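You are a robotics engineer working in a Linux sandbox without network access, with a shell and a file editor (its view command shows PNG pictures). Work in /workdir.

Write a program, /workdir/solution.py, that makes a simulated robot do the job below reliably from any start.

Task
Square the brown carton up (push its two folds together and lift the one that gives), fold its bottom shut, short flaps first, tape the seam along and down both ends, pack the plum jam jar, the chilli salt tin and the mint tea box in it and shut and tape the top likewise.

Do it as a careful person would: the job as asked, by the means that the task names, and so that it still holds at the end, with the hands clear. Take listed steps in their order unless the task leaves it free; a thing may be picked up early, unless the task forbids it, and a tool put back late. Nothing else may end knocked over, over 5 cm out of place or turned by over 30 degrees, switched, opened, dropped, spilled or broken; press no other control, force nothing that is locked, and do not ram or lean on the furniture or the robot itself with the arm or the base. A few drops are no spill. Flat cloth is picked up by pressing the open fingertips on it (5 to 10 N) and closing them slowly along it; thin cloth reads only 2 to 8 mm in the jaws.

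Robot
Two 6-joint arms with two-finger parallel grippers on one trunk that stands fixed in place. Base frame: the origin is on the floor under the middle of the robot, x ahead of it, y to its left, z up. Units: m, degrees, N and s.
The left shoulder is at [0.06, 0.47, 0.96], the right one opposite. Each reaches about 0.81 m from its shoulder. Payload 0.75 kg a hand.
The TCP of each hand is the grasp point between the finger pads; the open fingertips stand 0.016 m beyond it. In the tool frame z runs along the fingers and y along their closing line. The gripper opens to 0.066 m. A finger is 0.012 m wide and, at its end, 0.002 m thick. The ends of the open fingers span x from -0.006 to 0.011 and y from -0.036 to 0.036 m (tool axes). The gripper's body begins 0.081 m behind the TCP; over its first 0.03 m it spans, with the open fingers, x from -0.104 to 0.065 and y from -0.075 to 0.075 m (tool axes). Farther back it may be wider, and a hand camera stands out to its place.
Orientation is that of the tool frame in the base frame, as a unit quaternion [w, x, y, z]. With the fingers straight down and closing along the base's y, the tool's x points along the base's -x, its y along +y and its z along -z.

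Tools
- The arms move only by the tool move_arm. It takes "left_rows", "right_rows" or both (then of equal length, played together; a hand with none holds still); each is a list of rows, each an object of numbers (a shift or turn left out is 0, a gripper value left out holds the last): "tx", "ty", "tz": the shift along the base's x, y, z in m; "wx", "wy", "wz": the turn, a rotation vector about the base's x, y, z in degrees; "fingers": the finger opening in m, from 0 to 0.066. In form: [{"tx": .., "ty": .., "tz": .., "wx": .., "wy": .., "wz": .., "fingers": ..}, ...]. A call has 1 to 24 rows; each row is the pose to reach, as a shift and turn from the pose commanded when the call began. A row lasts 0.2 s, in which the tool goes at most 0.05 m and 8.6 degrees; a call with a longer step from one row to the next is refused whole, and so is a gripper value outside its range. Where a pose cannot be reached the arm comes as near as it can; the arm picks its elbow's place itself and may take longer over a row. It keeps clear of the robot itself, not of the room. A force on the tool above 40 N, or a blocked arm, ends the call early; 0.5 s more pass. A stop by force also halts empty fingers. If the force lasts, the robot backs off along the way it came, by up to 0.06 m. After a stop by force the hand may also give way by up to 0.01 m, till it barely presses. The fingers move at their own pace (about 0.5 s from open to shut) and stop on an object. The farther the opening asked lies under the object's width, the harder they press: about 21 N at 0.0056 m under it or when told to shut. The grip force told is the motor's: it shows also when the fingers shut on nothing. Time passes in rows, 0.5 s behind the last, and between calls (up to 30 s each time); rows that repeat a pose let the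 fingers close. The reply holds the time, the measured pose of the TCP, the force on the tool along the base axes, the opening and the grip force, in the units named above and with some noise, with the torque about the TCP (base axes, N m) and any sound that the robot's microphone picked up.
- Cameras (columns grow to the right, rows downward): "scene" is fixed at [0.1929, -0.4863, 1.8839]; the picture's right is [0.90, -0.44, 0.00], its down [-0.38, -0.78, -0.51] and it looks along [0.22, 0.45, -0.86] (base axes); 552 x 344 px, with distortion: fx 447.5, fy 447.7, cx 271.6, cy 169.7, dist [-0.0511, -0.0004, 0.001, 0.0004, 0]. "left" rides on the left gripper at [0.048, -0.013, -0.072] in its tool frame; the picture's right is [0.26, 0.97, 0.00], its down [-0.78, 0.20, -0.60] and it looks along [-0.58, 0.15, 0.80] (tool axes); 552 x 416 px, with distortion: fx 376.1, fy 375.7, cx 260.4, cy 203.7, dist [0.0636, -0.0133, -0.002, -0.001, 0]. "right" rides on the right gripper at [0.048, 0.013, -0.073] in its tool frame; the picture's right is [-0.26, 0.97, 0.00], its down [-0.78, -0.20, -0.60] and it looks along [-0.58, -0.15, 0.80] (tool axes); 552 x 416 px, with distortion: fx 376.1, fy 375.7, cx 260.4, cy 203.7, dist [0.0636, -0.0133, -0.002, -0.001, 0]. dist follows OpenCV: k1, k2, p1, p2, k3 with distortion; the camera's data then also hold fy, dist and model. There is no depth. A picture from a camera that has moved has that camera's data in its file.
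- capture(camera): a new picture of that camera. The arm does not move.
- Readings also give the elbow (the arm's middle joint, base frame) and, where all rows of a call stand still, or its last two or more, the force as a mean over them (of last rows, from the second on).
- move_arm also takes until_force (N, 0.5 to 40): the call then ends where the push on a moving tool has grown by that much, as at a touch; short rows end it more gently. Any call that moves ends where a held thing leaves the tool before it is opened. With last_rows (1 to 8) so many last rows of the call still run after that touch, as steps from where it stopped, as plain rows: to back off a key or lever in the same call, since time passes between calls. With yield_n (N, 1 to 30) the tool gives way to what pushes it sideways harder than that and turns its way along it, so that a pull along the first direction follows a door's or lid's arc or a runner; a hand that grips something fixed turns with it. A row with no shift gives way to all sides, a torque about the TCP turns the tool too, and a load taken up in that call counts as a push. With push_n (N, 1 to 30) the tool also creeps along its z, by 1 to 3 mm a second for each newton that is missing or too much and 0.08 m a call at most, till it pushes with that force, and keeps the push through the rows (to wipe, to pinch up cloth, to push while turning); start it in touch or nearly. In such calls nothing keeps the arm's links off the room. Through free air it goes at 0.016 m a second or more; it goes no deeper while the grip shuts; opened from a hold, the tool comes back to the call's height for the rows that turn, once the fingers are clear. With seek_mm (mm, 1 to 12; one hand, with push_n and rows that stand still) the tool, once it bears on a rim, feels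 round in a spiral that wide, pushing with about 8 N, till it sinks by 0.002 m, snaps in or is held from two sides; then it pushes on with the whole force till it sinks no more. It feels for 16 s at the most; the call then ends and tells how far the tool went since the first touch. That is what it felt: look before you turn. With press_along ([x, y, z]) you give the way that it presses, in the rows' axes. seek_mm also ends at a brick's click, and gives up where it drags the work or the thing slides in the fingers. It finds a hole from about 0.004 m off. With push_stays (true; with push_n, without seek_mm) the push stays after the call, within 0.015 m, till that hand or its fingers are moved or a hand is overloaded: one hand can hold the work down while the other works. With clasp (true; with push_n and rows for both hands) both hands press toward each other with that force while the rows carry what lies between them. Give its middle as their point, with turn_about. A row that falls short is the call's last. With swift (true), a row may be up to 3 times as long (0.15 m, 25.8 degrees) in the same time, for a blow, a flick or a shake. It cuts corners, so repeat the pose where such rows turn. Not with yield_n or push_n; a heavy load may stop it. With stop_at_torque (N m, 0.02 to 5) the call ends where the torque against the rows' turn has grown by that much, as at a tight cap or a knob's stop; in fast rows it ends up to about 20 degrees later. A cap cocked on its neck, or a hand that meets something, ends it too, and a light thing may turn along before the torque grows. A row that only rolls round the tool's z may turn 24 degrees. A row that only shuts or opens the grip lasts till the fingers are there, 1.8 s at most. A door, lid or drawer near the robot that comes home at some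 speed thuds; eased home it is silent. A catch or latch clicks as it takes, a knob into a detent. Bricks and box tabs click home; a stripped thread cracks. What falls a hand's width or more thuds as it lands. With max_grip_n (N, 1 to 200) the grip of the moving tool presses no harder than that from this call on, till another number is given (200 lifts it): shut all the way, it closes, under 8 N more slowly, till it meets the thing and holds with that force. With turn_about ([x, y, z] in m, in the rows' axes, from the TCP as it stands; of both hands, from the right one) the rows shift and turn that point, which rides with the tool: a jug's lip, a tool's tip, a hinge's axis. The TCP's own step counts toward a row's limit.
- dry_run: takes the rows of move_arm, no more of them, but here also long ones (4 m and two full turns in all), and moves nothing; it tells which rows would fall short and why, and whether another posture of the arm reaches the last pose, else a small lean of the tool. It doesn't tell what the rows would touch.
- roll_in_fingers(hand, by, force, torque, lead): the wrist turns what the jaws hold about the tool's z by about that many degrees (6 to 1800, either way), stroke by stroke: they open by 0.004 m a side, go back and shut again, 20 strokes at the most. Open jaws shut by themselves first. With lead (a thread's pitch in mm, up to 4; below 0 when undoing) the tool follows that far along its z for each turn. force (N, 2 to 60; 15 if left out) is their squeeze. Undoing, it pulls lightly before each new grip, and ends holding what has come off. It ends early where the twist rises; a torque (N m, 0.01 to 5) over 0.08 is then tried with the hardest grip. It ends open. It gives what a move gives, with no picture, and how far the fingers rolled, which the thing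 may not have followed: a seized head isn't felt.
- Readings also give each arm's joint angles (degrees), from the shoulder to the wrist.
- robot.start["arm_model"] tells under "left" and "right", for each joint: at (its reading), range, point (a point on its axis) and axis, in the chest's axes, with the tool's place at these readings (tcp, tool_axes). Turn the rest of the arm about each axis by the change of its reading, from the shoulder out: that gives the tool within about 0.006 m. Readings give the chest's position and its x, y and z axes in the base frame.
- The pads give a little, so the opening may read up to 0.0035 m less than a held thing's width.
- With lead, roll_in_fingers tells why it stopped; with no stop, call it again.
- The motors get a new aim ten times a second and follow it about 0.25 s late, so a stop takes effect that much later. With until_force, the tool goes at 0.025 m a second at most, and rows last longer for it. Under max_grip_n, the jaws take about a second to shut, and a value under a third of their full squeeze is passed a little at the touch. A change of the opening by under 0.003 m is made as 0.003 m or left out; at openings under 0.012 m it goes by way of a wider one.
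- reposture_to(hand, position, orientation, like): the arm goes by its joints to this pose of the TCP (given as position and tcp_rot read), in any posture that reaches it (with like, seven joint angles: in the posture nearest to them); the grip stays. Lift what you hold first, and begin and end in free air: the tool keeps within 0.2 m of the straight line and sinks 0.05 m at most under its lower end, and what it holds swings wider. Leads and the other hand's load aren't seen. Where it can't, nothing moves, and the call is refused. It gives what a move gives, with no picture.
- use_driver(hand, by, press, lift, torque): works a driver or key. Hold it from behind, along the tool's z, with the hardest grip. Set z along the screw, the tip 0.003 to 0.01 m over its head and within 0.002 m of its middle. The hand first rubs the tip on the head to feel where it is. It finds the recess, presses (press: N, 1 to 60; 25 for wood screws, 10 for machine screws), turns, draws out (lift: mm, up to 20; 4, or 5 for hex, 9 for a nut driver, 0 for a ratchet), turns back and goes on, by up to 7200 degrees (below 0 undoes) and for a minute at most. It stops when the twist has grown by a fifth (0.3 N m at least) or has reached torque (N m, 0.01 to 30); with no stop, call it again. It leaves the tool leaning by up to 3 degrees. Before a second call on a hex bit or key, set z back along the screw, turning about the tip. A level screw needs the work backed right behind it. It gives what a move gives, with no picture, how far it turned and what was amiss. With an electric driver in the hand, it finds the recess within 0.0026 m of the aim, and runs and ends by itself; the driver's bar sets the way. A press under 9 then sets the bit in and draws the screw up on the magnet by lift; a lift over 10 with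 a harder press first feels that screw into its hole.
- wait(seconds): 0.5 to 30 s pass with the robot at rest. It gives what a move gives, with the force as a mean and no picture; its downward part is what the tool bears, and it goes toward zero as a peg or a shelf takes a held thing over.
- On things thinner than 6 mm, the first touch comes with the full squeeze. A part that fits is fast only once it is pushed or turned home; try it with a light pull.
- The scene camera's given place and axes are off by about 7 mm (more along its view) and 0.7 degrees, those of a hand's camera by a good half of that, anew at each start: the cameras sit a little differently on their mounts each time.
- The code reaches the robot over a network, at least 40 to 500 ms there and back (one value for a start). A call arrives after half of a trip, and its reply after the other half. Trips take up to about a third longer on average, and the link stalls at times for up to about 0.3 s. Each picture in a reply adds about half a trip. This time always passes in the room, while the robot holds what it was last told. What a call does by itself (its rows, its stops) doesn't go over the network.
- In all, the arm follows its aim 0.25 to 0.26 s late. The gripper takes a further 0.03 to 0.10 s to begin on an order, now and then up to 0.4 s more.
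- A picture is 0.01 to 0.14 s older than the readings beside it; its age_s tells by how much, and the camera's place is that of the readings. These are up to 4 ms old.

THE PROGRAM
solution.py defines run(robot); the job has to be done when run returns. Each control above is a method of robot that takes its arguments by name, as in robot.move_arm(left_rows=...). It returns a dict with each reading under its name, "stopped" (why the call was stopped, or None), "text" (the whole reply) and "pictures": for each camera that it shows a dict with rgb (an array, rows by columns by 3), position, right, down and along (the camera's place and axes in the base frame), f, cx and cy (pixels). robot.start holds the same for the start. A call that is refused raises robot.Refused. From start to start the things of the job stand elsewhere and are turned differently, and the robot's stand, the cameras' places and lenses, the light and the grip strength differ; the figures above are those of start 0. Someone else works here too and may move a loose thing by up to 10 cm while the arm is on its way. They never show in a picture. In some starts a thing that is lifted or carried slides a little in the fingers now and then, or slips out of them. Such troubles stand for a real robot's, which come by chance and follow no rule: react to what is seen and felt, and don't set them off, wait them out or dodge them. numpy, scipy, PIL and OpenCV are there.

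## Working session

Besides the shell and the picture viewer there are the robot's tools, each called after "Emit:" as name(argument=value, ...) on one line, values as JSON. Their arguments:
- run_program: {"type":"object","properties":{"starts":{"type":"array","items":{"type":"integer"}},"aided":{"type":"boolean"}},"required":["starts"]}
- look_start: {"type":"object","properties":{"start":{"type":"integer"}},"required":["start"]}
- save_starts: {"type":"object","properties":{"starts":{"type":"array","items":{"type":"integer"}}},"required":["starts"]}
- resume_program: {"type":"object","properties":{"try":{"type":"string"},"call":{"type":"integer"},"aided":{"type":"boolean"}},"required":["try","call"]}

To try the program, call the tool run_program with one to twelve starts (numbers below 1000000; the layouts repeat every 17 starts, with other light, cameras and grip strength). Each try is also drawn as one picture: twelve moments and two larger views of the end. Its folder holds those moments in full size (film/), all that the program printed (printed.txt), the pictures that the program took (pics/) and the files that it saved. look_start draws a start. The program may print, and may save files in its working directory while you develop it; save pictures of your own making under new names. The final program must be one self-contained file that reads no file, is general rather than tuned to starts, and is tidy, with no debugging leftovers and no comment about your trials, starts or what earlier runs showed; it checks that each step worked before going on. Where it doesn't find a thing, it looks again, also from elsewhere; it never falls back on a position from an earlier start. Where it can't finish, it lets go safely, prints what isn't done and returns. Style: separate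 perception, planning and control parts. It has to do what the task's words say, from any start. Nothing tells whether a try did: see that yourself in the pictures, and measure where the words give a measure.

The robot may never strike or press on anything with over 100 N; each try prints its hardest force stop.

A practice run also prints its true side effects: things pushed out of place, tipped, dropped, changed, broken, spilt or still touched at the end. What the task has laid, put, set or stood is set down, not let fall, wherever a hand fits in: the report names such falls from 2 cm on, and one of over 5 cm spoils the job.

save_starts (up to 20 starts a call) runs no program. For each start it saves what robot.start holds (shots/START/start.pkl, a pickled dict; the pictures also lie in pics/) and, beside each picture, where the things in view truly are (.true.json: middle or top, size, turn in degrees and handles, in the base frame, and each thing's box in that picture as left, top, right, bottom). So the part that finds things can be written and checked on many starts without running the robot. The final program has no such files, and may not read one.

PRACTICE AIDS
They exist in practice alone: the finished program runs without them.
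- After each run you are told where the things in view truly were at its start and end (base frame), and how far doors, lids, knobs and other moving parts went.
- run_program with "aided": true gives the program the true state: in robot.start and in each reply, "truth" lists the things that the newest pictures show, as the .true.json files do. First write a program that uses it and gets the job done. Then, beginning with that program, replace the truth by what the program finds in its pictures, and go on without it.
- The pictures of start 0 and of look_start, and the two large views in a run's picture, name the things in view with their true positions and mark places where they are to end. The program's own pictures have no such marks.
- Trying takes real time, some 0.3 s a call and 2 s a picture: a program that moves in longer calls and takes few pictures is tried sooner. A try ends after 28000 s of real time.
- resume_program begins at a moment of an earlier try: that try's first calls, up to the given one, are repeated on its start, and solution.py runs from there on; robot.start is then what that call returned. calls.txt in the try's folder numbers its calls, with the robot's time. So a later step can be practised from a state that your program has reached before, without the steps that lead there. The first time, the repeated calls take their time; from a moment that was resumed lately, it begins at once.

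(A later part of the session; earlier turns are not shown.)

```bash
cd /workdir; ls; ls runs | tail -5; cat tmp/t_hold.py; wc -l src/*.py
```

```text
dev
pics
runs
shots
solution.py
src
start0
tmp
090_start278
090_start279
091_start279
092_start277
093_start277
def ends(carton, gap, z, pitch, roll, opening):
    return both(lambda hand: at_tip(carton.point(0, SIDE[hand] * (0.111 + gap), z), carton.axes @ rx(-pitch * SIDE[hand]) @ rz(roll[hand]) @ DOWN, opening))
VARS = ((0.022, 45, (-90, 90), OPEN), (-0.014, 45, (-90, 90), OPEN), (0.0, 62, (-90, 90), OPEN), (0.022, 30, (-90, 90), OPEN), (0.022, 45, (90, 90), OPEN), (0.0, 45, (0, 0), 0.0), (0.0, 60, (90, 90), OPEN))
def CODE(j):
    for n, step in j.steps()[:4]:
        if not j.attempt(n, step): return
    arms = j.arms
    def true():
        arms.robot.capture(camera=SCENE); return arms.robot.tc
    for z, pitch, roll, opening in VARS:
        roll = dict(zip(SIDE, roll)); P = lambda c, gap: ends(c, gap, z, pitch, roll, opening)
        try:
            j.see_carton(()); c = j.carton; t0 = true(); sign = 1 if (c.centre - WORK.centre) @ c.axes[:, 0] > 0 else -1
            j.travel(raised(P(c, 0.045), 0.03)); arms.follow([P(c, 0.012)], speed=0.02); arms.settle(LEFT, RIGHT)
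            press = both(lambda hand: c.axes @ Y * -8 * SIDE[hand])
            arms.follow([P(c, 0)], speed=0.008, push=press)
            up = replace(c, centre=c.point(0, 0, 0.02)); arms.follow([P(up, 0)], speed=0.008, push=press); t2 = true()
            m = replace(c, centre=c.point(-0.025 * sign, 0, 0.02)); arms.follow([P(m, 0)], speed=0.008, push=press); t1 = true()
            m = replace(c, centre=c.point(-0.025 * sign, 0, 0)); arms.follow([P(m, 0)], speed=0.008, push=press)
            arms.follow([P(m, 0.012)], speed=0.005); arms.follow([raised(P(m, 0.04), 0.06)]); j.expect(m)
            log('VARIANT', z, pitch, roll, opening, 'asked', -25 * sign, 'got', mm((t2.centre - t0.centre) @ c.axes), mm((t1.centre - t0.centre) @ c.axes))
            j.step_aside(LEFT, RIGHT)
        except Trouble as e:
            log('VARIANT', z, pitch, roll, 'failed', e); j.let_go()
   175 src/a_geometry.py
   187 src/b_models.py
   343 src/c_perception.py
   277 src/c_perception2.py
   164 src/d_planning.py
   348 src/d_planning2.py
   180 src/e_control.py
   822 src/f_job.py
  2496 total
```

```bash
cd /workdir; cat src/f_job.py
```

```text
# ======================================================================================
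# The job
# ======================================================================================

VANTAGES = (0 * Z, -0.14 * X, 0.17 * Y, -0.17 * Y)      # where a hand looks for it, from that place
UNTAPED = {"near end": 3, "near half": 5, "far half": 5, "far end": 3}      # spots of the tape's path without tape


def require(condition, otherwise):
    if not condition:
        raise Trouble(otherwise)


class Bench:
    """Keeps track of the things on the table, and brings the hands to them."""

    def __init__(self, robot):
        self.arms = Arms(robot)
        self.eyes = Eyes(robot, self.arms)
        self.cartons = []               # what the carton may be like, the likeliest first
        self.gun, self.gun_home, self.hold = None, None, None
        self.gun_fell = False
        self.things = {}                # those that still stand outside
        self.packed = {}                # the slots of the others

    @property
    def carton(self):
        return self.cartons[0]

    def expect(self, carton):
        self.cartons = [carton, self.carton]

    def obstacles(self, but=None):
        if self.gun is None:
            return [CLUTTER, leaflet_zone()]
        things = [self.carton, *self.things.values()] + ([] if self.hold else [self.gun])
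        return [leaflet_zone(self.gun_home)] + [box for thing in things if thing is not but for box in thing.boxes()]

    def travel(self, targets, but=None):
        self.arms.travel(targets, self.obstacles(but))

    def step_aside(self, *hands):
        self.travel({hand: ASIDE for hand in hands})

    def locate(self, name, find, guesses, hands, spare):
        """Looks near the guesses and widely round them; then again, with a spare hand from several places."""
        found, share = track(find, self.eyes.views(hands), guesses)
        expected = any(np.linalg.norm(found.centre - guess.centre) < 2 * NEARBY for guess in guesses)
        if share > (SURE if hands or expected else CERTAIN):
            return found
        self.step_aside(*spare)
        for vantage in [found.middle] * int(share > SURE) + [guesses[0].middle + shift for shift in VANTAGES]:
            with suppress(OutOfReach):
                self.travel({spare[0]: overlooking(spare[0], vantage)})
            found, share = track(find, self.eyes.views(spare[:1]), guesses)
            if share > SURE:
                self.step_aside(spare[0])
                return found
        raise Trouble(f"the {name} is not to be seen")

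    def see_carton(self, hands=(LEFT, RIGHT), spare=(LEFT, RIGHT)):
        carton = self.locate("carton", find_carton, self.cartons, hands, spare)
        self.cartons = [carton if carton.attitude == "flat" else replace(carton, play=np.minimum(carton.play, 8))]

    def see_gun(self, hands=(LEFT,), spare=(LEFT,)):
        def find(views, gun, radius):
            if radius == NEARBY:
                return find_gun(views, gun, radius, 14)
            return best_fit(find_gun(views, gun.on_side(side), 0.3, 180) for side in {False, self.gun_fell})

        self.gun = self.locate("tape gun", find, [self.gun], hands, spare)

    def see_thing(self, item, hands=(RIGHT,)):
        others = [thing for thing in self.things.values() if thing.item != item]
        others += [in_slot(self.carton, *packed) for packed in self.packed.items()]

        def find(views, thing, radius):
            return find_standing(views, thing, radius if radius == NEARBY else 0.33, others)

        self.things[item] = self.locate(item.name, find, [self.things[item]], hands, (RIGHT,))

    def see_things(self):
        """Finds the things to pack. Of the two round ones, the tin is the one with the warmer top."""
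        self.things = {}
        for item in ITEMS:
            self.things[item] = Standing(vec(0.45, -0.27, TRAY + item.height), 0, item)
            self.see_thing(item, ())
        jar, tin = ITEMS[:2]
        if self.things[jar].warmth > self.things[tin].warmth:
            self.things.update({item: Standing(vec(*self.things[other].centre[:2], TRAY + item.height), 0, item)
                                for item, other in ((jar, tin), (tin, jar))})
            self.see_thing(jar, ())
            self.see_thing(tin, ())

    def approach(self, hover, look):
        """Goes to the poses that hover() gives and looks from there, till the thing is where they expect it."""
        for _ in range(4):
            aims = hover()
            self.travel(aims)
            arrived = both(self.arms.goal)
            look()
            if all(np.linalg.norm(pose.p - aims[hand].p) < 0.015 for hand, pose in hover().items()):
                if any(np.linalg.norm(self.arms.goal(hand).p - arrived[hand].p) > 0.001 for hand in aims):
                    self.travel(hover())
                return
        raise Trouble("a thing does not stay where it is")

    def approach_carton(self, hover):
        attitude = self.carton.attitude

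        def look():
            self.see_carton()
            require(self.carton.attitude == attitude, "the carton does not lie as it did")

        self.approach(lambda: hover(self.carton), look)

    def see_flat(self):
        """Finds the flat carton. The scene camera is not used again if it misses what a hand's camera sees."""
        self.eyes.fixed = [SCENE]
        flat, share = find_flat(self.eyes.views(()))
        if share < CERTAIN:
            self.travel({LEFT: overlooking(LEFT, vec(0.42, 0.05, TABLE))})
            seen, sure = find_flat([self.eyes.view(LEFT)])
            if sure > share and (share < SURE or np.linalg.norm(seen.centre - flat.centre) > 0.06):
                flat, share, self.eyes.fixed = seen, sure, []
        require(share > SURE, "the flat carton is not to be seen")
        return flat

    def survey(self):
        """Finds all things, and learns the errors of the arms and cameras from views of the flat carton."""
        self.gun = None
        self.travel(both(lambda hand: PARKED))
        for hand in SIDE:
            self.arms.reposture(hand, PARKED)
        flat, views = self.see_flat(), []
        for hand in SIDE:
            for q in calibration_postures(hand, flat):
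                self.travel({hand: q})
                views.append(self.eyes.view(hand))
            self.travel({hand: PARKED})
        fixed = self.eyes.views(())
        if fixed:
            again, share = fit_pose(fixed, flat_shape, flat)
            require(share > SURE and np.linalg.norm(again.centre - flat.centre) < 0.003, "the carton has been moved")
        self.eyes.errors, flat = calibrate(fixed, views, flat)
        for hand in SIDE:
            self.arms.set_errors(hand, self.eyes.errors[hand][6:12], self.eyes.errors[hand][12:] / 1000)
        self.cartons = [flat]
        self.see_things()
        self.gun = self.locate("tape gun", lambda views, gun, _: find_gun(views, gun, 0.28, 60),
                               [Gun(vec(0.58, 0.32, GUN_HEIGHT), 0)], (), (LEFT,))


class Job(Bench):
    """The steps of the job. Each looks first at what is left to do, so that it can be tried again."""

    def __init__(self, robot):
        super().__init__(robot)
        self.slots, self.carried = None, None
        self.bare = None                # how many spots in each part of the tape's path lack tape

    # ---- The tape gun ----

    def grip_handle(self, grasp):
        """Takes the gun's handle in a grip so light that the gun can swing in it."""
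        arms = self.arms
        arms.move(LEFT, shifted(grasp, 0.045 * Z))
        arms.settle(LEFT)
        arms.move(LEFT, grasp, speed=0.012)
        arms.settle(LEFT)
        arms.grip([LEFT], 0.0, max_grip_n=13)
        require(0.016 < arms.width(LEFT) < 0.028, "the fingers have missed the tape gun's handle")

    def release_handle(self, place):
        self.arms.grip([LEFT], 0.05)
        self.gun, self.hold = place, None
        self.arms.shift({LEFT: 0.05 * Z}, speed=0.012)

    def take_gun(self):
        """Lifts the gun, which swings down till its handle rests against the hand."""
        arms = self.arms
        self.approach(lambda: {LEFT: gun_hover(gun_grasp(self.gun))}, self.see_gun)
        require(not self.gun.flipped, "the tape gun lies upside down")
        self.gun_home = self.gun_home or self.gun
        self.grip_handle(gun_grasp(self.gun))
        self.set_hold(HANGING)
        arms.shift({LEFT: 0.165 * Z}, speed=0.01)
        arms.grip([LEFT], 0.0, max_grip_n=200)
        require(arms.width(LEFT) > 0.016, "the tape gun has left the hand")
        self.set_hold(HANGING._replace(width=arms.width(LEFT)))

    def set_hold(self, hold):
        self.hold = hold
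        self.arms.carry(LEFT, gun_load(hold))

    def put_gun(self, place):
        """Lays the gun down nose first; it swings back in the fingers as the handle sinks."""
        arms, skew = self.arms, wrap(heading(gun_grasp(place).R[:, 0]) - place.yaw)
        place = Gun(place.middle + rz(skew) @ (place.centre - place.middle), place.yaw + skew)
        end = gun_grasp(place)._replace(opening=0.0)
        self.travel({LEFT: shifted(end, place.axes @ vec(0.02, 0, 0.16))})
        arms.move(LEFT, shifted(end, place.axes @ vec(0.02, 0, 0.11)))
        arms.settle(LEFT)
        arms.move(LEFT, shifted(end, place.axes @ vec(0.008, 0, 0.05)), speed=0.008)
        arms.carry(LEFT, NO_LOAD._replace(weight=2.0))
        arms.move(LEFT, end, speed=0.006)
        arms.carry(LEFT, NO_LOAD)
        arms.move(LEFT, end)
        self.release_handle(place)
        arms.move(LEFT, gun_hover(gun_grasp(place)))
        self.see_gun()

    def recover_gun(self):
        """Finds the fallen gun, and sees to it that it lies out of the way and ready to hand."""
        def examine():
            self.approach(lambda: {LEFT: overlooking(LEFT, self.gun.middle)}, self.see_gun)
            return handy(self.gun, self.obstacles(but=self.gun)) and not in_the_way(self.gun)

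        self.see_gun(())
        with suppress(Trouble):
            self.see_shut(())
        for remedy in (self.drag_gun, self.relay_gun, None):
            if examine():
                break
            require(remedy, "the tape gun does not lie ready to hand")
            remedy()
        self.gun_fell = False

    def drag_gun(self):
        """Presses on the gun's roll and drags it to the open table."""
        arms, roll = self.arms, self.gun.point(*GUN_ROLL)
        way = vec(*OPEN_TABLE, roll[2]) - roll
        if np.linalg.norm(way) < 0.05:
            return
        start, *poses = gun_dragging(self.gun, self.obstacles(but=self.gun))
        self.travel({LEFT: shifted(start, 0.04 * Z)})
        arms.move(LEFT, start, speed=0.008, push=-9 * Z)
        self.gun = replace(self.gun, centre=self.gun.centre + way)
        arms.move(LEFT, *poses, speed=0.012, push=-9 * Z)
        arms.shift({LEFT: 0.06 * Z})

    def relay_gun(self):
        """Lifts the gun by the end of its handle till it dangles, and lays it out the right way up."""
        arms = self.arms
        grasp = dangling_grasp(self.gun, self.obstacles(but=self.gun))
        laying = laying_out(0 if grasp.R[:, 1] @ self.gun.axes[:, 1] > 0 else 180)
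        self.travel({LEFT: shifted(grasp, 0.1 * Z)})
        self.grip_handle(grasp)
        arms.carry(LEFT, DANGLING)
        arms.shift({LEFT: 0.3 * Z}, speed=0.015)
        self.travel({LEFT: laying[0]}, but=self.gun)
        arms.move(LEFT, *laying[1:3], speed=0.012)
        arms.settle(LEFT)
        arms.carry(LEFT, NO_LOAD._replace(weight=2.0))
        arms.move(LEFT, *laying[3:], speed=0.012)
        arms.carry(LEFT, NO_LOAD)
        self.release_handle(GUN_LAID)

    # ---- Squaring the carton up and standing it bottom up ----

    def lay_out(self):
        """Drags the flat carton to where there is room to square it."""
        arms = self.arms
        for _ in range(5):
            place, crowded = squaring_place(self.carton, self.gun, self.things.values())
            if crowded and np.linalg.norm(self.gun.centre - GUN_REST.centre) > 0.03:
                self.take_gun()
                self.put_gun(GUN_REST)
                continue
            if (np.abs(self.carton.centre - place.centre) < (0.009, 0.015, 1)).all() and abs(wrap(self.carton.yaw)) < 4.5:
                return
            self.approach_carton(lambda flat: raised(dragging(drag_stroke(flat, place))[0], 0.05))
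            stroke = drag_stroke(self.carton, place)
            steps, press = dragging(stroke), both(lambda hand: -4 * Z)
            arms.follow([raised(steps[0], 0.008)])
            arms.follow(steps[:1], speed=0.005, push=press)
            self.expect(stroke[-1])
            arms.follow(steps[1:], speed=0.01, push=press)
            arms.shift(both(lambda hand: 0.005 * Z))
            arms.shift(both(lambda hand: 0.05 * Z))
            self.see_carton()
        raise Trouble("the flat carton does not follow the fingers")

    def feel_table(self, flat):
        """Sets both hands' fingertips on the table beside the flat carton, which tells their true height."""
        arms = self.arms
        step = {LEFT: pinning(flat, 0.018, 0.001), RIGHT: shifted(hooking(flat, 2), flat.axes @ vec(0, -0.016, -0.001))}
        arms.follow([raised(step, 0.014)])
        arms.settle(LEFT, RIGHT)
        arms.follow([step], speed=0.005, push=both(lambda hand: -5.5 * Z))
        for hand in SIDE:
            arms.arm[hand].base = arms.arm[hand].base + arms.lack(hand)[2] * Z
        arms.follow([{LEFT: pinning(flat, 0.012, 0.0075), RIGHT: step[RIGHT]}], speed=0.005)
        arms.settle(LEFT)

    def pin(self, flat):
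        """Slides the left fingertips against the upper layer's edge and presses the lower layer down."""
        arms = self.arms
        for height in (0.0075, 0.009, 0.006):
            arms.move(LEFT, pinning(flat, 0.012, height), speed=0.005)
            arms.settle(LEFT)
            arms.move(LEFT, pinning(flat, -0.003, height), speed=0.004)
            arms.move(LEFT, pinning(flat, -0.003, 0.0045), push=-8.3 * Z)
            if abs(arms.lack(LEFT)[2]) < 0.002:
                return
            arms.move(LEFT, pinning(flat, -0.003, 0.014))
        raise Trouble("the left fingertips find no hold on the flat carton's lower layer")

    def square_up(self):
        arms = self.arms
        self.see_carton(())
        if self.carton.attitude == "flat":
            self.lay_out()
            self.approach_carton(lambda flat: raised({LEFT: pinning(flat, 0.018, 0), RIGHT: hooking(flat, 2)}, 0.06))
            flat = self.carton
            require(abs(flat.centre[0] - SQUARING_X) < 0.025 and abs(flat.yaw) < 10, "the flat carton has been moved")
            self.feel_table(flat)
            self.pin(flat)
            arms.move(RIGHT, hooking(flat, 2), speed=0.004, push=hook_push(flat, 0))
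            flat = replace(flat, centre=flat.centre - arms.lack(RIGHT)[1] * Y)
            self.expect(opened(flat, 90))
            for start, end in zip((2, 8, 15, 30, 60), (8, 15, 30, 60, 90)):
< truncated lines 325-517 >
....roller()[2] - ROLLER) * -Z)
            self.roll([(along, ROLLER, 0)], 0, 5.5, across)
            if self.see_roller():
                return
        raise Trouble("the roller is not to be seen by the seam")

    def lay(self, part, start, stations, ahead, down):
        """Rolls through stations; if no tape is heard to unwind, again, harder and a little to each side."""
        self.arms.heard = ""
        for harder, across in ((1, 0), (1.2, 0.007), (1.2, -0.007)):
            if start or across:
                self.roll([start or stations[0]], 0, 0 if start else 3, across, 0.012)
            self.roll(stations[:1], ahead * harder, down * harder, across)
            self.roll(stations[1:], ahead * harder, down * harder, across)
            if "rip" in self.arms.heard or not self.bare[part]:
                self.correct_roller(-across * X)
                return True
        return False

    def tape_near_end(self):
        """Sticks the tape's end to the near wall and takes the roller round the edge."""
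        self.roll([(-0.07, 0.03, 0)], across=self.roller()[0], speed=0.012)
        self.roll([(-0.145, 0.03, 0), (-0.14, -0.04, 0)], speed=0.025)
        self.correct_roller(0.005 * X)          # a push on this wall turns the gun aside in the fingers
        self.lay("near end", (-0.134, -0.05, 0), [(-WALL, -0.05, 0), (-WALL, -0.008, 0)], 8.5, -0.5)
        self.roll([(-WALL, 0.0, 0)], 3, -1)
        self.roll([(-0.122, 0.025, 0)])
        stuck = False
        for along in (-0.095, -0.087, -0.079):
            stuck |= self.lay("near half", (along, 0.025, 0), [(along, ROLLER, 0), (-0.068, ROLLER, 0)], 0, 9)
            if self.roller()[1] > -0.092:
                break
            self.roll([(-0.105, 0.03, 0)])      # the roller has caught on the edge
        require(self.roller()[1] > -0.092, "the roller does not get onto the top")
        require(stuck or self.carton.taped, "the tape does not stick to the top")
        self.correct_roller((self.roller()[2] - ROLLER) * -Z)
        self.cartons = [replace(self.carton, taped=True)]

    def tape_seam(self):
        """The right fingers make way for the roller, and come back behind it."""
        arms = self.arms
        arms.shift({RIGHT: 0.008 * Z})
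        arms.move(RIGHT, barring(self.carton, -0.014, 0.025, 0.03), barring(self.carton, -0.025, 0.018, 0.065), speed=0.02)
        self.see_roller()
        arms.move(RIGHT, barring(self.carton, -0.04, 0.045, 0.07))
        self.lay("near half", None, [(-0.068, ROLLER, 0), (0, ROLLER, 10)], 0, 9)
        require(self.roller()[2] > -0.002, "the roller has left the top")
        self.lay("far half", None, [(0, ROLLER, 10), (0.075, ROLLER, 22), (0.09, ROLLER, 28)], 0, 9)
        arms.move(RIGHT, barring(self.carton, -0.025, 0.02, -0.018), speed=0.025)
        arms.move(RIGHT, barring(self.carton, -0.025, 0, -0.018), speed=0.008, push=-17 * Z)

    def pried(self):
        """How far a load on the roller has moved it by turning the gun in the fingers, which that opens."""
        return float(np.clip(0.004 + 11 * (self.arms.width(LEFT) - self.hold.width), 0.004, 0.028))

    def tape_far_end(self):
        """Rolls round the far edge and down the wall, then tips the blade onto the tape."""
        self.roll([(0.102, ROLLER, 35)], 0, 10)
        behind = float(np.clip(0.092 + self.pried() * cosd(35) - self.roller()[1], 0, 0.014))
        if behind:
            self.roll([(0.103 + behind, ROLLER, 35)], 0, 10)
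        self.roll([(0.112 + behind / 2, ROLLER, 42)], 0, 5)
        self.roll([(0.122, 0.006, 50), (0.126, -0.007, 58)], 0, 1.3)
        self.roll([(WALL, -0.008, 60)], -8.5, 0)
        pried, wall = self.pried(), float(np.clip(self.roller()[1], WALL - 0.016, WALL))

        def height(wanted, lean):
            return wanted + pried * sind(lean)

        self.lay("far end", None, [(WALL, height(-0.011, 60), 60), (WALL, height(-0.056, 60), 60)], -8.5, 0)
        self.arms.heard = ""
        for lean in (48, 41, 35, 29, 23):
            self.roll([(wall, height(-0.053, lean), lean)], -4.2, 0.5, turn=3)
            if "snap" in self.arms.heard:
                break
        self.roll([(0.15, -0.04, 35)], speed=0.008)
        self.roll([(0.165, 0.04, 30)], speed=0.015)

    def see_shut(self, hands=(LEFT, RIGHT)):
        """Looks at the carton, whose long flaps may have sprung open if they were shut."""
        if self.carton.attitude in PLACES and min(self.carton.upper) > 80:
            self.cartons = [self.carton] * self.carton.taped + [sprung_open(self.carton)]
        self.see_carton(hands)

    def lacking_tape(self):
        """Looks at the carton from both ends, and names the parts of the seam that want tape."""
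        self.approach(lambda: both(lambda hand: inspecting(hand, self.carton)), self.see_shut)
        self.bare = find_bare(self.eyes.views(SIDE), self.carton) if self.carton.taped else UNTAPED
        return [part for part, spots in self.bare.items() if spots]

    def close(self, shut, gun_place):
        """Shuts the upper flaps and tapes them, as far as that is still to do."""
        if not self.carton.taped:
            self.see_shut()
        elif not self.lacking_tape():
            return
        self.centre_carton()
        if self.carton.taped:
            self.approach_carton(lambda carton: {RIGHT: barring(carton, height=0.04)})
            self.press_bar(self.carton)
        else:
            self.bare = UNTAPED
            shut()
        self.take_gun()
        self.aim_roller()
        self.tape_near_end()
        self.tape_seam()
        self.tape_far_end()
        self.put_gun(gun_place or self.gun_home)
        self.arms.shift({RIGHT: 0.008 * Z})
        self.arms.shift({RIGHT: 0.06 * Z})
        lacking = self.lacking_tape()
        require(not lacking, "tape is lacking at the " + " and the ".join(lacking))

    def close_bottom(self):
        self.close(self.shut_bottom, GUN_REST)

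    def close_top(self):
        self.close(self.shut_top, None)

    # ---- Turning over and packing ----

    def turn_over(self):
        arms = self.arms
        self.see_carton()
        if self.carton.attitude == "bottom up":
            self.centre_carton()
            self.step_aside(LEFT, RIGHT)
            middle, yaw, _, slope = turning_over(self.carton)[0]
            hover = clasping(middle + 0.13 * Z, yaw, 0, slope, 0.04)
            arms.reposture(RIGHT, arms.posture(RIGHT, hover[RIGHT], flipped=True))
            self.approach(lambda: {LEFT: hover[LEFT]}, lambda: self.see_carton(spare=(LEFT,)))
            require(np.linalg.norm((self.carton.centre - middle)[:2]) < 0.015, "the carton has been moved")
            stages = turning_over(self.carton)
            arms.follow([clasping(*stages[0], 0.016)])
            arms.settle(LEFT, RIGHT)
            self.expect(replace(PACKING, shear=-self.carton.shear, play=(8, 8, 8, 8)))
            for stage in stages:
                arms.follow([clasping(*stage, 0.001)], speed=0.008, turn=5,
                            push=both(lambda hand: -8 * SIDE[hand] * rz(stage[1]) @ Y))
                require(stage[2] == 180 or arms.lack(LEFT)[2] > -0.014, "the carton does not turn with the fingers")
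            middle, yaw, turned, slope = stages[-1]
            arms.follow([clasping(middle, yaw, turned, slope, 0.012)], speed=0.005)
            arms.follow([clasping(middle + 0.065 * Z, yaw, turned, -25, 0.025),
                         clasping(middle + 0.17 * Z, yaw, turned, -30, 0.05)])
            arms.reposture(RIGHT, ASIDE)
            self.see_carton()
        require(self.carton.attitude == "upright", "the carton has not turned over")

    def spread_flaps(self):
        """Bends the top flaps outwards, to make room for the hand."""
        arms = self.arms
        self.centre_carton()
        for walls in (SHORT_FLAP, LONG_FLAP):
            self.approach_carton(lambda carton: raised(spreading(carton, walls, 17), 0.06))
            carton = self.carton
            arms.follow([spreading(carton, walls, 17)])
            bent_out = np.isin(range(4), list(walls.values()))
            self.cartons = [replace(carton, upper=tuple(np.where(bent_out, -24, carton.upper)), play=tuple(4 + 20 * bent_out))]
            arms.follow([spreading(carton, walls, angle) for angle in np.linspace(0, -65, 5)], speed=0.01)
            arms.follow([spreading(carton, walls, angle) for angle in np.linspace(-40, 0, 4)], speed=0.015)
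            arms.shift(both(lambda hand: 0.06 * Z))
        self.step_aside(LEFT, RIGHT)
        spread = replace(self.carton, play=(28, 28, 28, 28))
        self.cartons = [spread]
        self.see_carton(())
        if max(self.carton.upper) > -8:
            self.cartons = [spread]
            self.approach_carton(lambda carton: {RIGHT: overlooking(RIGHT, carton.centre)})
            self.step_aside(RIGHT)
        require(max(self.carton.upper) < -8, "the top flaps do not stay spread")

    def pick(self, item):
        arms = self.arms

        def grasp():
            thing = self.things[item]
            return thing_grasp(thing, self.slots[item].tilt, self.obstacles(but=thing))

        self.approach(lambda: {RIGHT: drawn_back(grasp().pose, 0.118 - item.height)}, lambda: self.see_thing(item))
        taken = grasp()
        arms.move(RIGHT, shifted(taken.pose, 0.035 * Z))
        arms.settle(RIGHT)
        arms.move(RIGHT, taken.pose, speed=0.012)
        arms.grip([RIGHT], 0.0, max_grip_n=item.grip)
        require(0.044 < arms.width(RIGHT) < 0.056, f"the fingers have missed the {item.name}")
        self.carried = taken
        arms.carry(RIGHT, thing_load(self.things.pop(item), taken.pose))
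        arms.shift({RIGHT: 0.08 * Z}, speed=0.015)

    def set_down(self, place):
        """Stands the carried thing at a place below the hand."""
        arms, pose = self.arms, setting(self.carried, place)
        arms.move(RIGHT, shifted(pose, 0.075 * Z), speed=0.025)
        arms.settle(RIGHT)
        arms.move(RIGHT, shifted(pose, 0.012 * Z), speed=0.012)
        arms.carry(RIGHT, NO_LOAD)
        arms.move(RIGHT, shifted(pose, -0.001 * Z), speed=0.005)
        arms.grip([RIGHT], OPEN)
        self.things[place.item], self.carried = place, None
        arms.move(RIGHT, shifted(arms.goal(RIGHT), 0.03 * Z), drawn_back(arms.goal(RIGHT), 0.058), speed=0.015)

    def pack(self, item):
        def slot():
            return in_slot(self.carton, item, self.slots[item])

        def packed():
            return np.linalg.norm((self.things[item].centre - slot().centre)[:2]) < 0.014

        self.slots = self.slots or share_slots(self.things.values())
        self.see_carton((), (RIGHT,))
        self.centre_carton()
        self.see_thing(item, ())
        if not packed():
            self.pick(item)
            self.approach(lambda: {RIGHT: shifted(setting(self.carried, slot()), 0.17 * Z)},
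                          lambda: self.see_carton((RIGHT,), (LEFT,)))
            self.set_down(slot())
            self.see_thing(item)
            require(packed(), f"the {item.name} does not stand in its place in the carton")
            self.arms.shift({RIGHT: 0.11 * Z})
        del self.things[item]
        self.packed[item] = self.slots[item]

    def return_gun(self):
        gun, home = self.gun, self.gun_home
        if gun.flipped or np.linalg.norm(gun.middle - home.middle) > 0.04 or abs(wrap(gun.yaw - home.yaw)) > 26:
            self.take_gun()
            self.put_gun(self.gun_home)

    def finish(self):
        self.travel(both(lambda hand: PARKED))

    def steps(self):
        return [("finding the things", self.survey),
                ("squaring the carton up", self.square_up),
                ("standing it bottom up", self.stand_up),
                ("shutting and taping its bottom", self.close_bottom),
                ("turning it over", self.turn_over),
                ("spreading its top flaps", self.spread_flaps),
                *((f"packing the {item.name}", lambda item=item: self.pack(item)) for item in ITEMS),
                ("shutting and taping its top", self.close_top),
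                ("putting the tape gun back", self.return_gun),
                ("taking the hands away", self.finish)]

    def note_losses(self):
        """Takes what has left a hand to lie beneath it."""
        arms = self.arms
        if self.carried and arms.width(RIGHT) < 0.04:
            thing, self.carried = self.carried.thing, None
            self.things[thing.item] = replace(thing, centre=vec(*arms.pose(RIGHT).p[:2], thing.centre[2]))
        if arms.arm[LEFT].load.weight and arms.width(LEFT) < 0.014:
            self.gun, self.hold, self.gun_fell = Gun(vec(*arms.pose(LEFT).p[:2], GUN_HEIGHT), 0), None, True

    def let_go(self):
        """Takes the hands off the carton and clear of it, and sets down what they hold."""
        arms = self.arms
        self.note_losses()
        laden = [hand for hand, load in ((LEFT, self.hold), (RIGHT, self.carried)) if load]
        free = [hand for hand in SIDE if hand not in laden]
        for hand in free:
            arms.carry(hand, NO_LOAD)
        gripping = [hand for hand in free if 0.001 < arms.width(hand) < 0.06]
        if gripping:
            arms.follow([{hand: arms.goal(hand)._replace(opening=min(OPEN, arms.width(hand) + 0.03)) for hand in gripping}])
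        with suppress(OutOfReach):
            arms.shift(both(lambda hand: 0.01 * Z if hand in laden else -0.06 * arms.goal(hand).R[:, 2]), speed=0.012)
        for hand in SIDE:
            if arms.pose(hand).p[2] < 1.0:
                arms.shift({hand: (1.0 - arms.pose(hand).p[2]) * Z}, speed=0.02)
        for hand in free:
            arms.reposture(hand, ASIDE)
        if self.hold:
            self.put_gun(GUN_REST)
        if self.carried:
            self.travel({RIGHT: shifted(self.carried.pose._replace(opening=0.0), 0.1 * Z)})
            self.set_down(self.carried.thing)
        for hand in laden:
            arms.reposture(hand, ASIDE)

    def succeeds(self, name, action):
        try:
            action()
        except (Trouble, self.arms.robot.Refused) as trouble:
            print(f"Trouble in {name}: {trouble}.")
            return False
        return True

    def attempt(self, name, step):
        """Tries a step, letting go after each failure. Tells whether it was done."""
        for _ in range(4):
            if self.succeeds(name, step):
                return True
            if not any(self.succeeds("letting go", self.let_go) for _ in range(3)):
                break
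            if self.gun_fell and step != self.recover_gun:
                self.attempt("picking up the fallen tape gun", self.recover_gun)
        return False


def run(robot):
    job = Job(robot)
    steps = job.steps()
    while steps and job.attempt(*steps[0]):
        steps.pop(0)
    print("Not done: " + "; ".join(name for name, _ in steps) + "." if steps else "The job is done.")
```

```bash
cd /workdir; sed -n 322,520p src/f_job.py
```

```text
            flat = replace(flat, centre=flat.centre - arms.lack(RIGHT)[1] * Y)
            self.expect(opened(flat, 90))
            for start, end in zip((2, 8, 15, 30, 60), (8, 15, 30, 60, 90)):
                arms.move(RIGHT, *(hooking(flat, angle) for angle in np.linspace(start, end, 4)),
                          speed=0.007, push=hook_push(flat, end))
            arms.move(RIGHT, *(hooking(flat, angle) for angle in np.linspace(90, 135, 8)), speed=0.01, push=vec(0, 1, -3))
            arms.wait(13)
            arms.shift({LEFT: 0.005 * Z})
            arms.move(LEFT, pinning(flat, 0.016, 0.012), pinning(flat, 0.03, 0.08), speed=0.012)
            arms.move(RIGHT, *(hooking(flat, angle) for angle in np.linspace(135, 78, 8)), speed=0.012)
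            arms.shift({RIGHT: vec(0, -0.02, 0.04)})
            self.see_carton()
        require(self.carton.attitude == "lying" and abs(self.carton.shear) < 12, "the carton has not opened square")

    def stand_up(self):
        arms = self.arms
        self.see_carton()
        if self.carton.attitude == "lying":
            self.approach_carton(lambda carton: pinching(carton, 0, 0.05, 0.04))
            arms.follow([pinching(self.carton, 0, 0.05)], speed=0.015)
            arms.grip(SIDE, 0.0, max_grip_n=200)
            steps, stood = standing_up(self.carton)
            self.expect(stood)
            arms.follow(steps, speed=0.025)
            arms.follow([pinching(stood, 90, 0.0)], speed=0.008)
            arms.grip(SIDE, 0.04)
            arms.follow([pinching_from_above(stood, 0.04), raised(pinching_from_above(stood, 0.04), 0.04)])
            self.see_carton()
        require(self.carton.attitude == "bottom up", "the carton does not stand")
        self.bring_to_work()

    def bring_to_work(self):
        """Carries the standing carton by its upright flaps to the work place."""
        arms = self.arms
        self.approach_carton(lambda carton: raised(pinching_from_above(carton, 0.04), 0.04))
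        arms.follow([pinching_from_above(self.carton, 0.04)], speed=0.015)
        arms.grip(SIDE, 0.0, max_grip_n=200)
        steps = spinning(self.carton)
        self.expect(moved_to(self.carton, WORK, 1, self.carton.centre[2]))
        arms.follow(steps, speed=0.02)
        arms.grip(SIDE, 0.04)
        arms.shift(both(lambda hand: 0.04 * Z))
        self.see_carton()
        require(self.carton.attitude == "bottom up", "the carton has fallen over")

    def centre_carton(self):
        """Takes the standing carton to its work place between the fingertips, if it is not near enough."""
        arms = self.arms
        require(self.carton.attitude in PLACES, "the carton has fallen over")
        if not strayed(self.carton):
            return
        self.approach_carton(lambda carton: raised(holding_ends(carton, 0.045), 0.03))
        carton, place = self.carton, PLACES[self.carton.attitude]
        arms.follow([holding_ends(carton, 0.012)], speed=0.02)
        arms.settle(LEFT, RIGHT)
        self.expect(moved_to(carton, place, 1, carton.centre[2]))
        for share, lift in ((0, 0), (0, 0.008), (0.25, 0.008), (0.5, 0.008), (0.75, 0.008), (1, 0.008), (1, 0)):
            moved = moved_to(carton, place, share, carton.centre[2] + lift)
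            arms.follow([holding_ends(moved, 0)], speed=0.008, turn=4,
                        push=both(lambda hand: moved.axes @ Y * -7 * SIDE[hand]))
        arms.follow([holding_ends(self.carton, 0.012)], speed=0.005)
        arms.follow([raised(holding_ends(self.carton, 0.06), 0.06)])
        self.see_carton()
        require(not strayed(self.carton), "the carton is not at its work place")

    # ---- Folding ----

    def fold_short_bottom(self):
        """Folds the short flaps so far in that they spring back to about level."""
        arms = self.arms
        self.approach_carton(lambda carton: raised(overfolding(carton, 0, 0.025), 0.04))
        carton = self.carton
        arms.follow([overfolding(carton, 0, 0.014)])
        self.cartons = [replace(carton, upper=(88, 88, 0, 0), play=(40, 40, 8, 8))]
        arms.follow([overfolding(carton, angle) for angle in np.linspace(0, 170, 12)], speed=0.02)
        arms.wait(6)
        arms.follow([overfolding(carton, angle) for angle in np.linspace(170, 70, 6)], speed=0.02)
        arms.follow([raised(overfolding(carton, 50), 0.07)])
        self.see_carton()
        require(min(self.carton.upper[:2]) > 65, "the short flaps do not stay down")

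    def shut_bottom(self):
        """The right hand props the empty carton, low on the outer flap, while the left one folds the inner."""
        arms = self.arms
        if max(self.carton.upper[2:]) < 25 and min(self.carton.upper[:2]) < 65:
            self.fold_short_bottom()

        def hover(carton):
            return {LEFT: before_long(carton, LEFT), RIGHT: propping(carton, 0, 0.024)}

        self.approach_carton(lambda carton: raised(hover(carton), 0.04))
        carton = self.carton
        arms.follow([hover(carton)])
        arms.settle(LEFT, RIGHT)
        self.cartons = [replace(carton, upper=(90, 90, 45, 45), play=(0, 0, 48, 48))]
        for inner, outer, prop in ((15, 3, 2.7), (30, 7, 3.4), (45, 11, 4.2), (60, 12, 4), (75, 10, 2)):
            inner = max(inner, rest_angle(carton, LEFT))
            arms.follow([{LEFT: folding_long(carton, LEFT, inner), RIGHT: propping(carton, outer)}], speed=0.01,
                        push={LEFT: flap_push(carton, LEFT, inner), RIGHT: carton.axes @ X * -prop})
        arms.follow([{LEFT: folding_long(carton, LEFT, 90, 0.055), RIGHT: propping(carton, 4, 0.012)}], speed=0.008,
                    push={LEFT: -13 * Z})
        self.fold_outer(carton)

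    def shut_top(self):
        """The right hand holds the short flaps down till the inner long flap covers them."""
        arms = self.arms
        straddle = max(self.carton.upper[2:]) < 25
        if straddle:
            self.tuck_short_top()
        carton = self.carton
        self.travel({LEFT: shifted(before_long(carton, LEFT), 0.03 * Z)})
        arms.move(LEFT, before_long(carton, LEFT))
        arms.settle(LEFT)
        arms.move(LEFT, *(folding_long(carton, LEFT, angle, np.interp(angle, [30, 60], [0.06, 0.04]))
                          for angle in np.linspace(rest_angle(carton, LEFT), 72, 9)), speed=0.012, push=-2 * Z)
        self.cartons = [replace(carton, upper=(90, 90, 50, carton.upper[OUTER]), play=(0, 0, 48, 48))]
        if straddle:
            arms.shift({RIGHT: carton.axes @ vec(0.012, -0.004, 0.04)}, speed=0.012)
            arms.move(RIGHT, shifted(arms.goal(RIGHT), carton.axes @ vec(0.04, -0.04, 0.075))._replace(opening=0.0))
        arms.move(LEFT, *(folding_long(carton, LEFT, angle, 0.052) for angle in (80, 90)), speed=0.012, push=-10 * Z)
        self.travel({RIGHT: shifted(before_long(carton, RIGHT), 0.05 * Z)})
        self.fold_outer(carton)

    def tuck_short_top(self):
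        arms = self.arms

        def hover(carton):
            return tucking(carton, min(*carton.upper[:2], 40), 0.02)

        self.approach_carton(lambda carton: raised(hover(carton), 0.045))
        carton = self.carton
        arms.follow([hover(carton)])
        arms.settle(LEFT, RIGHT)
        self.cartons = [replace(carton, upper=(60, 60, *carton.upper[2:]), play=(48, 48, 8, 8))]
        arms.follow([tucking(carton, angle) for angle in np.linspace(min(*carton.upper[:2], 40), 104, 10)],
                    speed=0.012, push=both(lambda hand: -2 * Z))
        arms.follow([{LEFT: tucking(carton, 104, radius=0.04, along=-0.005)[LEFT], RIGHT: straddling(carton, 0.004)}],
                    speed=0.008, push={LEFT: -6 * Z, RIGHT: -3 * Z})
        arms.move(RIGHT, straddling(carton, 0.014), speed=0.005, push=-9 * Z)
        arms.shift({LEFT: carton.axes @ vec(0, 0.03, 0.03)})
        arms.shift({LEFT: carton.axes @ vec(0, 0.04, 0.07)})

    def fold_outer(self, carton):
        """The left fingers pin the carton while the right ones fold the outer flap and take over both long flaps."""
        arms = self.arms
        arms.move(RIGHT, before_long(carton, RIGHT))
        for angle in np.linspace(rest_angle(carton, RIGHT), 68, 5)[1:]:
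            arms.move(RIGHT, folding_long(carton, RIGHT, angle), speed=0.012, push=flap_push(carton, RIGHT, angle))
            require(np.linalg.norm(arms.lack(RIGHT)) < 0.024, "the outer flap does not give")
        arms.move(RIGHT, barring(carton, height=0.018), speed=0.008, push=carton.axes @ vec(-4, 0, -7))
        arms.move(RIGHT, barring(carton), speed=0.008, push=-13 * Z)
        arms.shift({LEFT: 0.012 * Z})
        arms.shift({LEFT: carton.axes @ vec(-0.06, 0.03, 0.08)})
        self.press_bar(carton)
        self.see_carton((LEFT,), (LEFT,))

    def press_bar(self, carton):
        self.arms.move(RIGHT, barring(carton), speed=0.008, push=-17 * Z)
        require(abs(self.arms.lack(RIGHT)[2]) < 0.012, "the long flaps do not go down")
        self.cartons = [replace(carton, upper=SHUT, play=(0, 0, 0, 0))]

    # ---- Taping ----

    def roll(self, stations, ahead=0.0, down=0.0, across=0.0, speed=0.006, turn=4):
        """Takes the roller through (along, height, lean) stations, pushing ahead and down with so many newtons."""
        self.arms.move(LEFT, *(rolling(self.hold, self.carton, *station, across) for station in stations),
                       push=self.carton.axes @ vec(0, ahead, -down), speed=speed, turn=turn)
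        require(self.arms.width(LEFT) > 0.016, "the tape gun has left the hand")

    def roller(self, hand=None):
        """Where the roller is over the top: across the seam, along it and above it."""
        hand = hand or self.arms.pose(LEFT)
        return (hand.p + hand.R @ self.hold.roller - self.carton.on_top(0, 0)) @ self.carton.axes

    def correct_roller(self, error):
        """Takes the roller to be farther across, along and up by that much than was thought."""
        shift = self.arms.goal(LEFT).R.T @ self.carton.axes @ error
        self.set_hold(self.hold._replace(roller=self.hold.roller + shift))

    def see_roller(self):
        """Finds the seam, and the roller as it presses on the top, with the right camera. Tells whether it did."""
        view, (across, along, _) = self.eyes.view(RIGHT, [RIGHT]), self.roller()
        roller, share = find_roller(view, self.carton.on_top(across, along, ROLLER), self.arms.pose(LEFT).R @ self.hold.axes)
        seen, sure = find_seam(view, self.carton)
        if min(share - 0.15, sure) < SURE:
            return False
        self.correct_roller(((roller - seen.centre) @ seen.axes[:, 0] - self.roller(self.arms.goal(LEFT))[0]) * X)
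        return True

    def aim_roller(self):
        """Sets the roller down lightly beside the seam, to feel and see how the gun hangs."""
        self.travel({LEFT: rolling(self.hold, self.carton, -0.075, 0.05, 0, -0.057)})
        self.roll([(-0.07, 0.024, 0)], across=-0.057, speed=0.012)
        self.roll([(-0.067, ROLLER, 0)], 0, 5.5, -0.057)
        for along, across in ((-0.063, -0.057), (-0.059, -0.067), (-0.055, -0.078), (-0.06, -0.048)):
            self.correct_roller((self.roller()[2] - ROLLER) * -Z)
            self.roll([(along, ROLLER, 0)], 0, 5.5, across)
            if self.see_roller():
                return
```

Emit:
run_program(starts=[277], aided=true)

```text
start 277: the program ran to its end; ended at 570 s after 330 calls; force stops 0; side effects: none; picture: runs/094_start277/film.png
truly, at the start (base frame, m): plum jam jar middle [0.368, -0.236, 0.775], turned -87.0 degrees; brown carton inside top [0.338, 0.18, 0.818], turned -99.0 degrees; chilli salt tin middle [0.458, -0.23, 0.77], turned -87.0 degrees; mint tea box middle [0.548, -0.225, 0.777], turned -87.0 degrees; brown carton left bottom flap middle [0.303, 0.216, 0.748], turned to 0.0 degrees (shut 90.0, open 0.0); brown carton front bottom flap middle [0.294, 0.187, 0.742], turned to 0.0 degrees (shut 90.0, open 0.0); brown carton left wall middle [0.384, 0.203, 0.748], turned to 2.0 degrees (shut 90.0, open 0.0); brown carton back bottom flap middle [0.27, 0.039, 0.751], turned to 0.0 degrees (shut 90.0, open 0.0); brown carton back wall middle [0.355, 0.025, 0.751], turned to 178.0 degrees (shut 90.0, open 0.0); brown carton left top flap middle [0.466, 0.189, 0.748], turned to 0.0 degrees (shut 90.0, open 0.0); brown carton front top flap middle [0.465, 0.159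, 0.742], turned to 0.0 degrees (shut 90.0, open 0.0); brown carton right wall middle [0.35, -0.005, 0.744], turned to 2.0 degrees (shut 90.0, open 0.0); brown carton back top flap middle [0.44, 0.011, 0.751], turned to 0.0 degrees (shut 90.0, open 0.0); brown carton right top flap middle [0.431, -0.018, 0.744], turned to -0.0 degrees (shut 90.0, open 0.0); pantry tray middle [0.458, -0.23, 0.746], turned -87.0 degrees; red tape gun middle [0.431, 0.431, 0.769], turned -8.0 degrees
truly, at the end (base frame, m): brown carton middle [0.338, 0.101, 0.864], turned -126.0 degrees; plum jam jar middle [0.368, -0.236, 0.775], turned -87.0 degrees; brown carton inside top [0.401, 0.056, 0.906], turned -126.0 degrees; chilli salt tin middle [0.458, -0.23, 0.77], turned -87.0 degrees; mint tea box middle [0.548, -0.225, 0.777], turned -87.0 degrees; red tape gun middle [0.42, 0.449, 0.769], turned 8.0 degrees; tea towel middle [0.534, -0.451, 0.752], its own corners [[0.391, -0.312, 0.741], [0.41, -0.555, 0.741], [0.662, -0.578, 0.741], [0.659, -0.345, 0.741]], 48% lying open; brown carton left wall middle [0.461, 0.14, 0.864], turned to 87.5 degrees (shut 90.0, open 0.0); brown carton left bottom flap middle [0.438, 0.11, 0.908], turned to 90.2 degrees (shut 90.0, open 0.0); pantry tray middle [0.458, -0.23, 0.746], turned -87.0 degrees; brown carton front bottom flap middle [0.369, 0.078, 0.912], turned to 90.3 degrees (shut 90.0, open 0.0); brown carton left top flap middle [0.461, 0.14, 0.782], turned to 0.0 degrees (shut 90.0, open 0.0)
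truly, parts that move: brown carton left bottom flap turns from 90 (shut) to 0 (open) degrees: 0 at the start, -0.7 to 151.6 on the way, 90.2 at the end; brown carton front bottom flap turns from 90 (shut) to 0 (open) degrees: 0 at the start, 0 to 90.4 on the way, 90.3 at the end; brown carton left wall turns from 90 (shut) to 0 (open) degrees: 2 at the start, 2 to 135 on the way, 87.5 at the end; brown carton back bottom flap turns from 90 (shut) to 0 (open) degrees: 0 at the start, 0 to 90.4 on the way, 90.2 at the end; brown carton back wall turns from 90 (shut) to 0 (open) degrees: 178 at the start, 45 to 178 on the way, 92.5 at the end; brown carton left top flap turns from 90 (shut) to 0 (open) degrees: 0 at the start, 0 to 0 on the way, 0 at the end; brown carton front top flap turns from 90 (shut) to 0 (open) degrees: 0 at the start, -1 to 11.1 on the way, 1.3 at the end; brown carton right wall turns from 90 (shut) to 0 (open) degrees: 2 at the start, 2 to 92.5 on the way, 87.5 at the end
```

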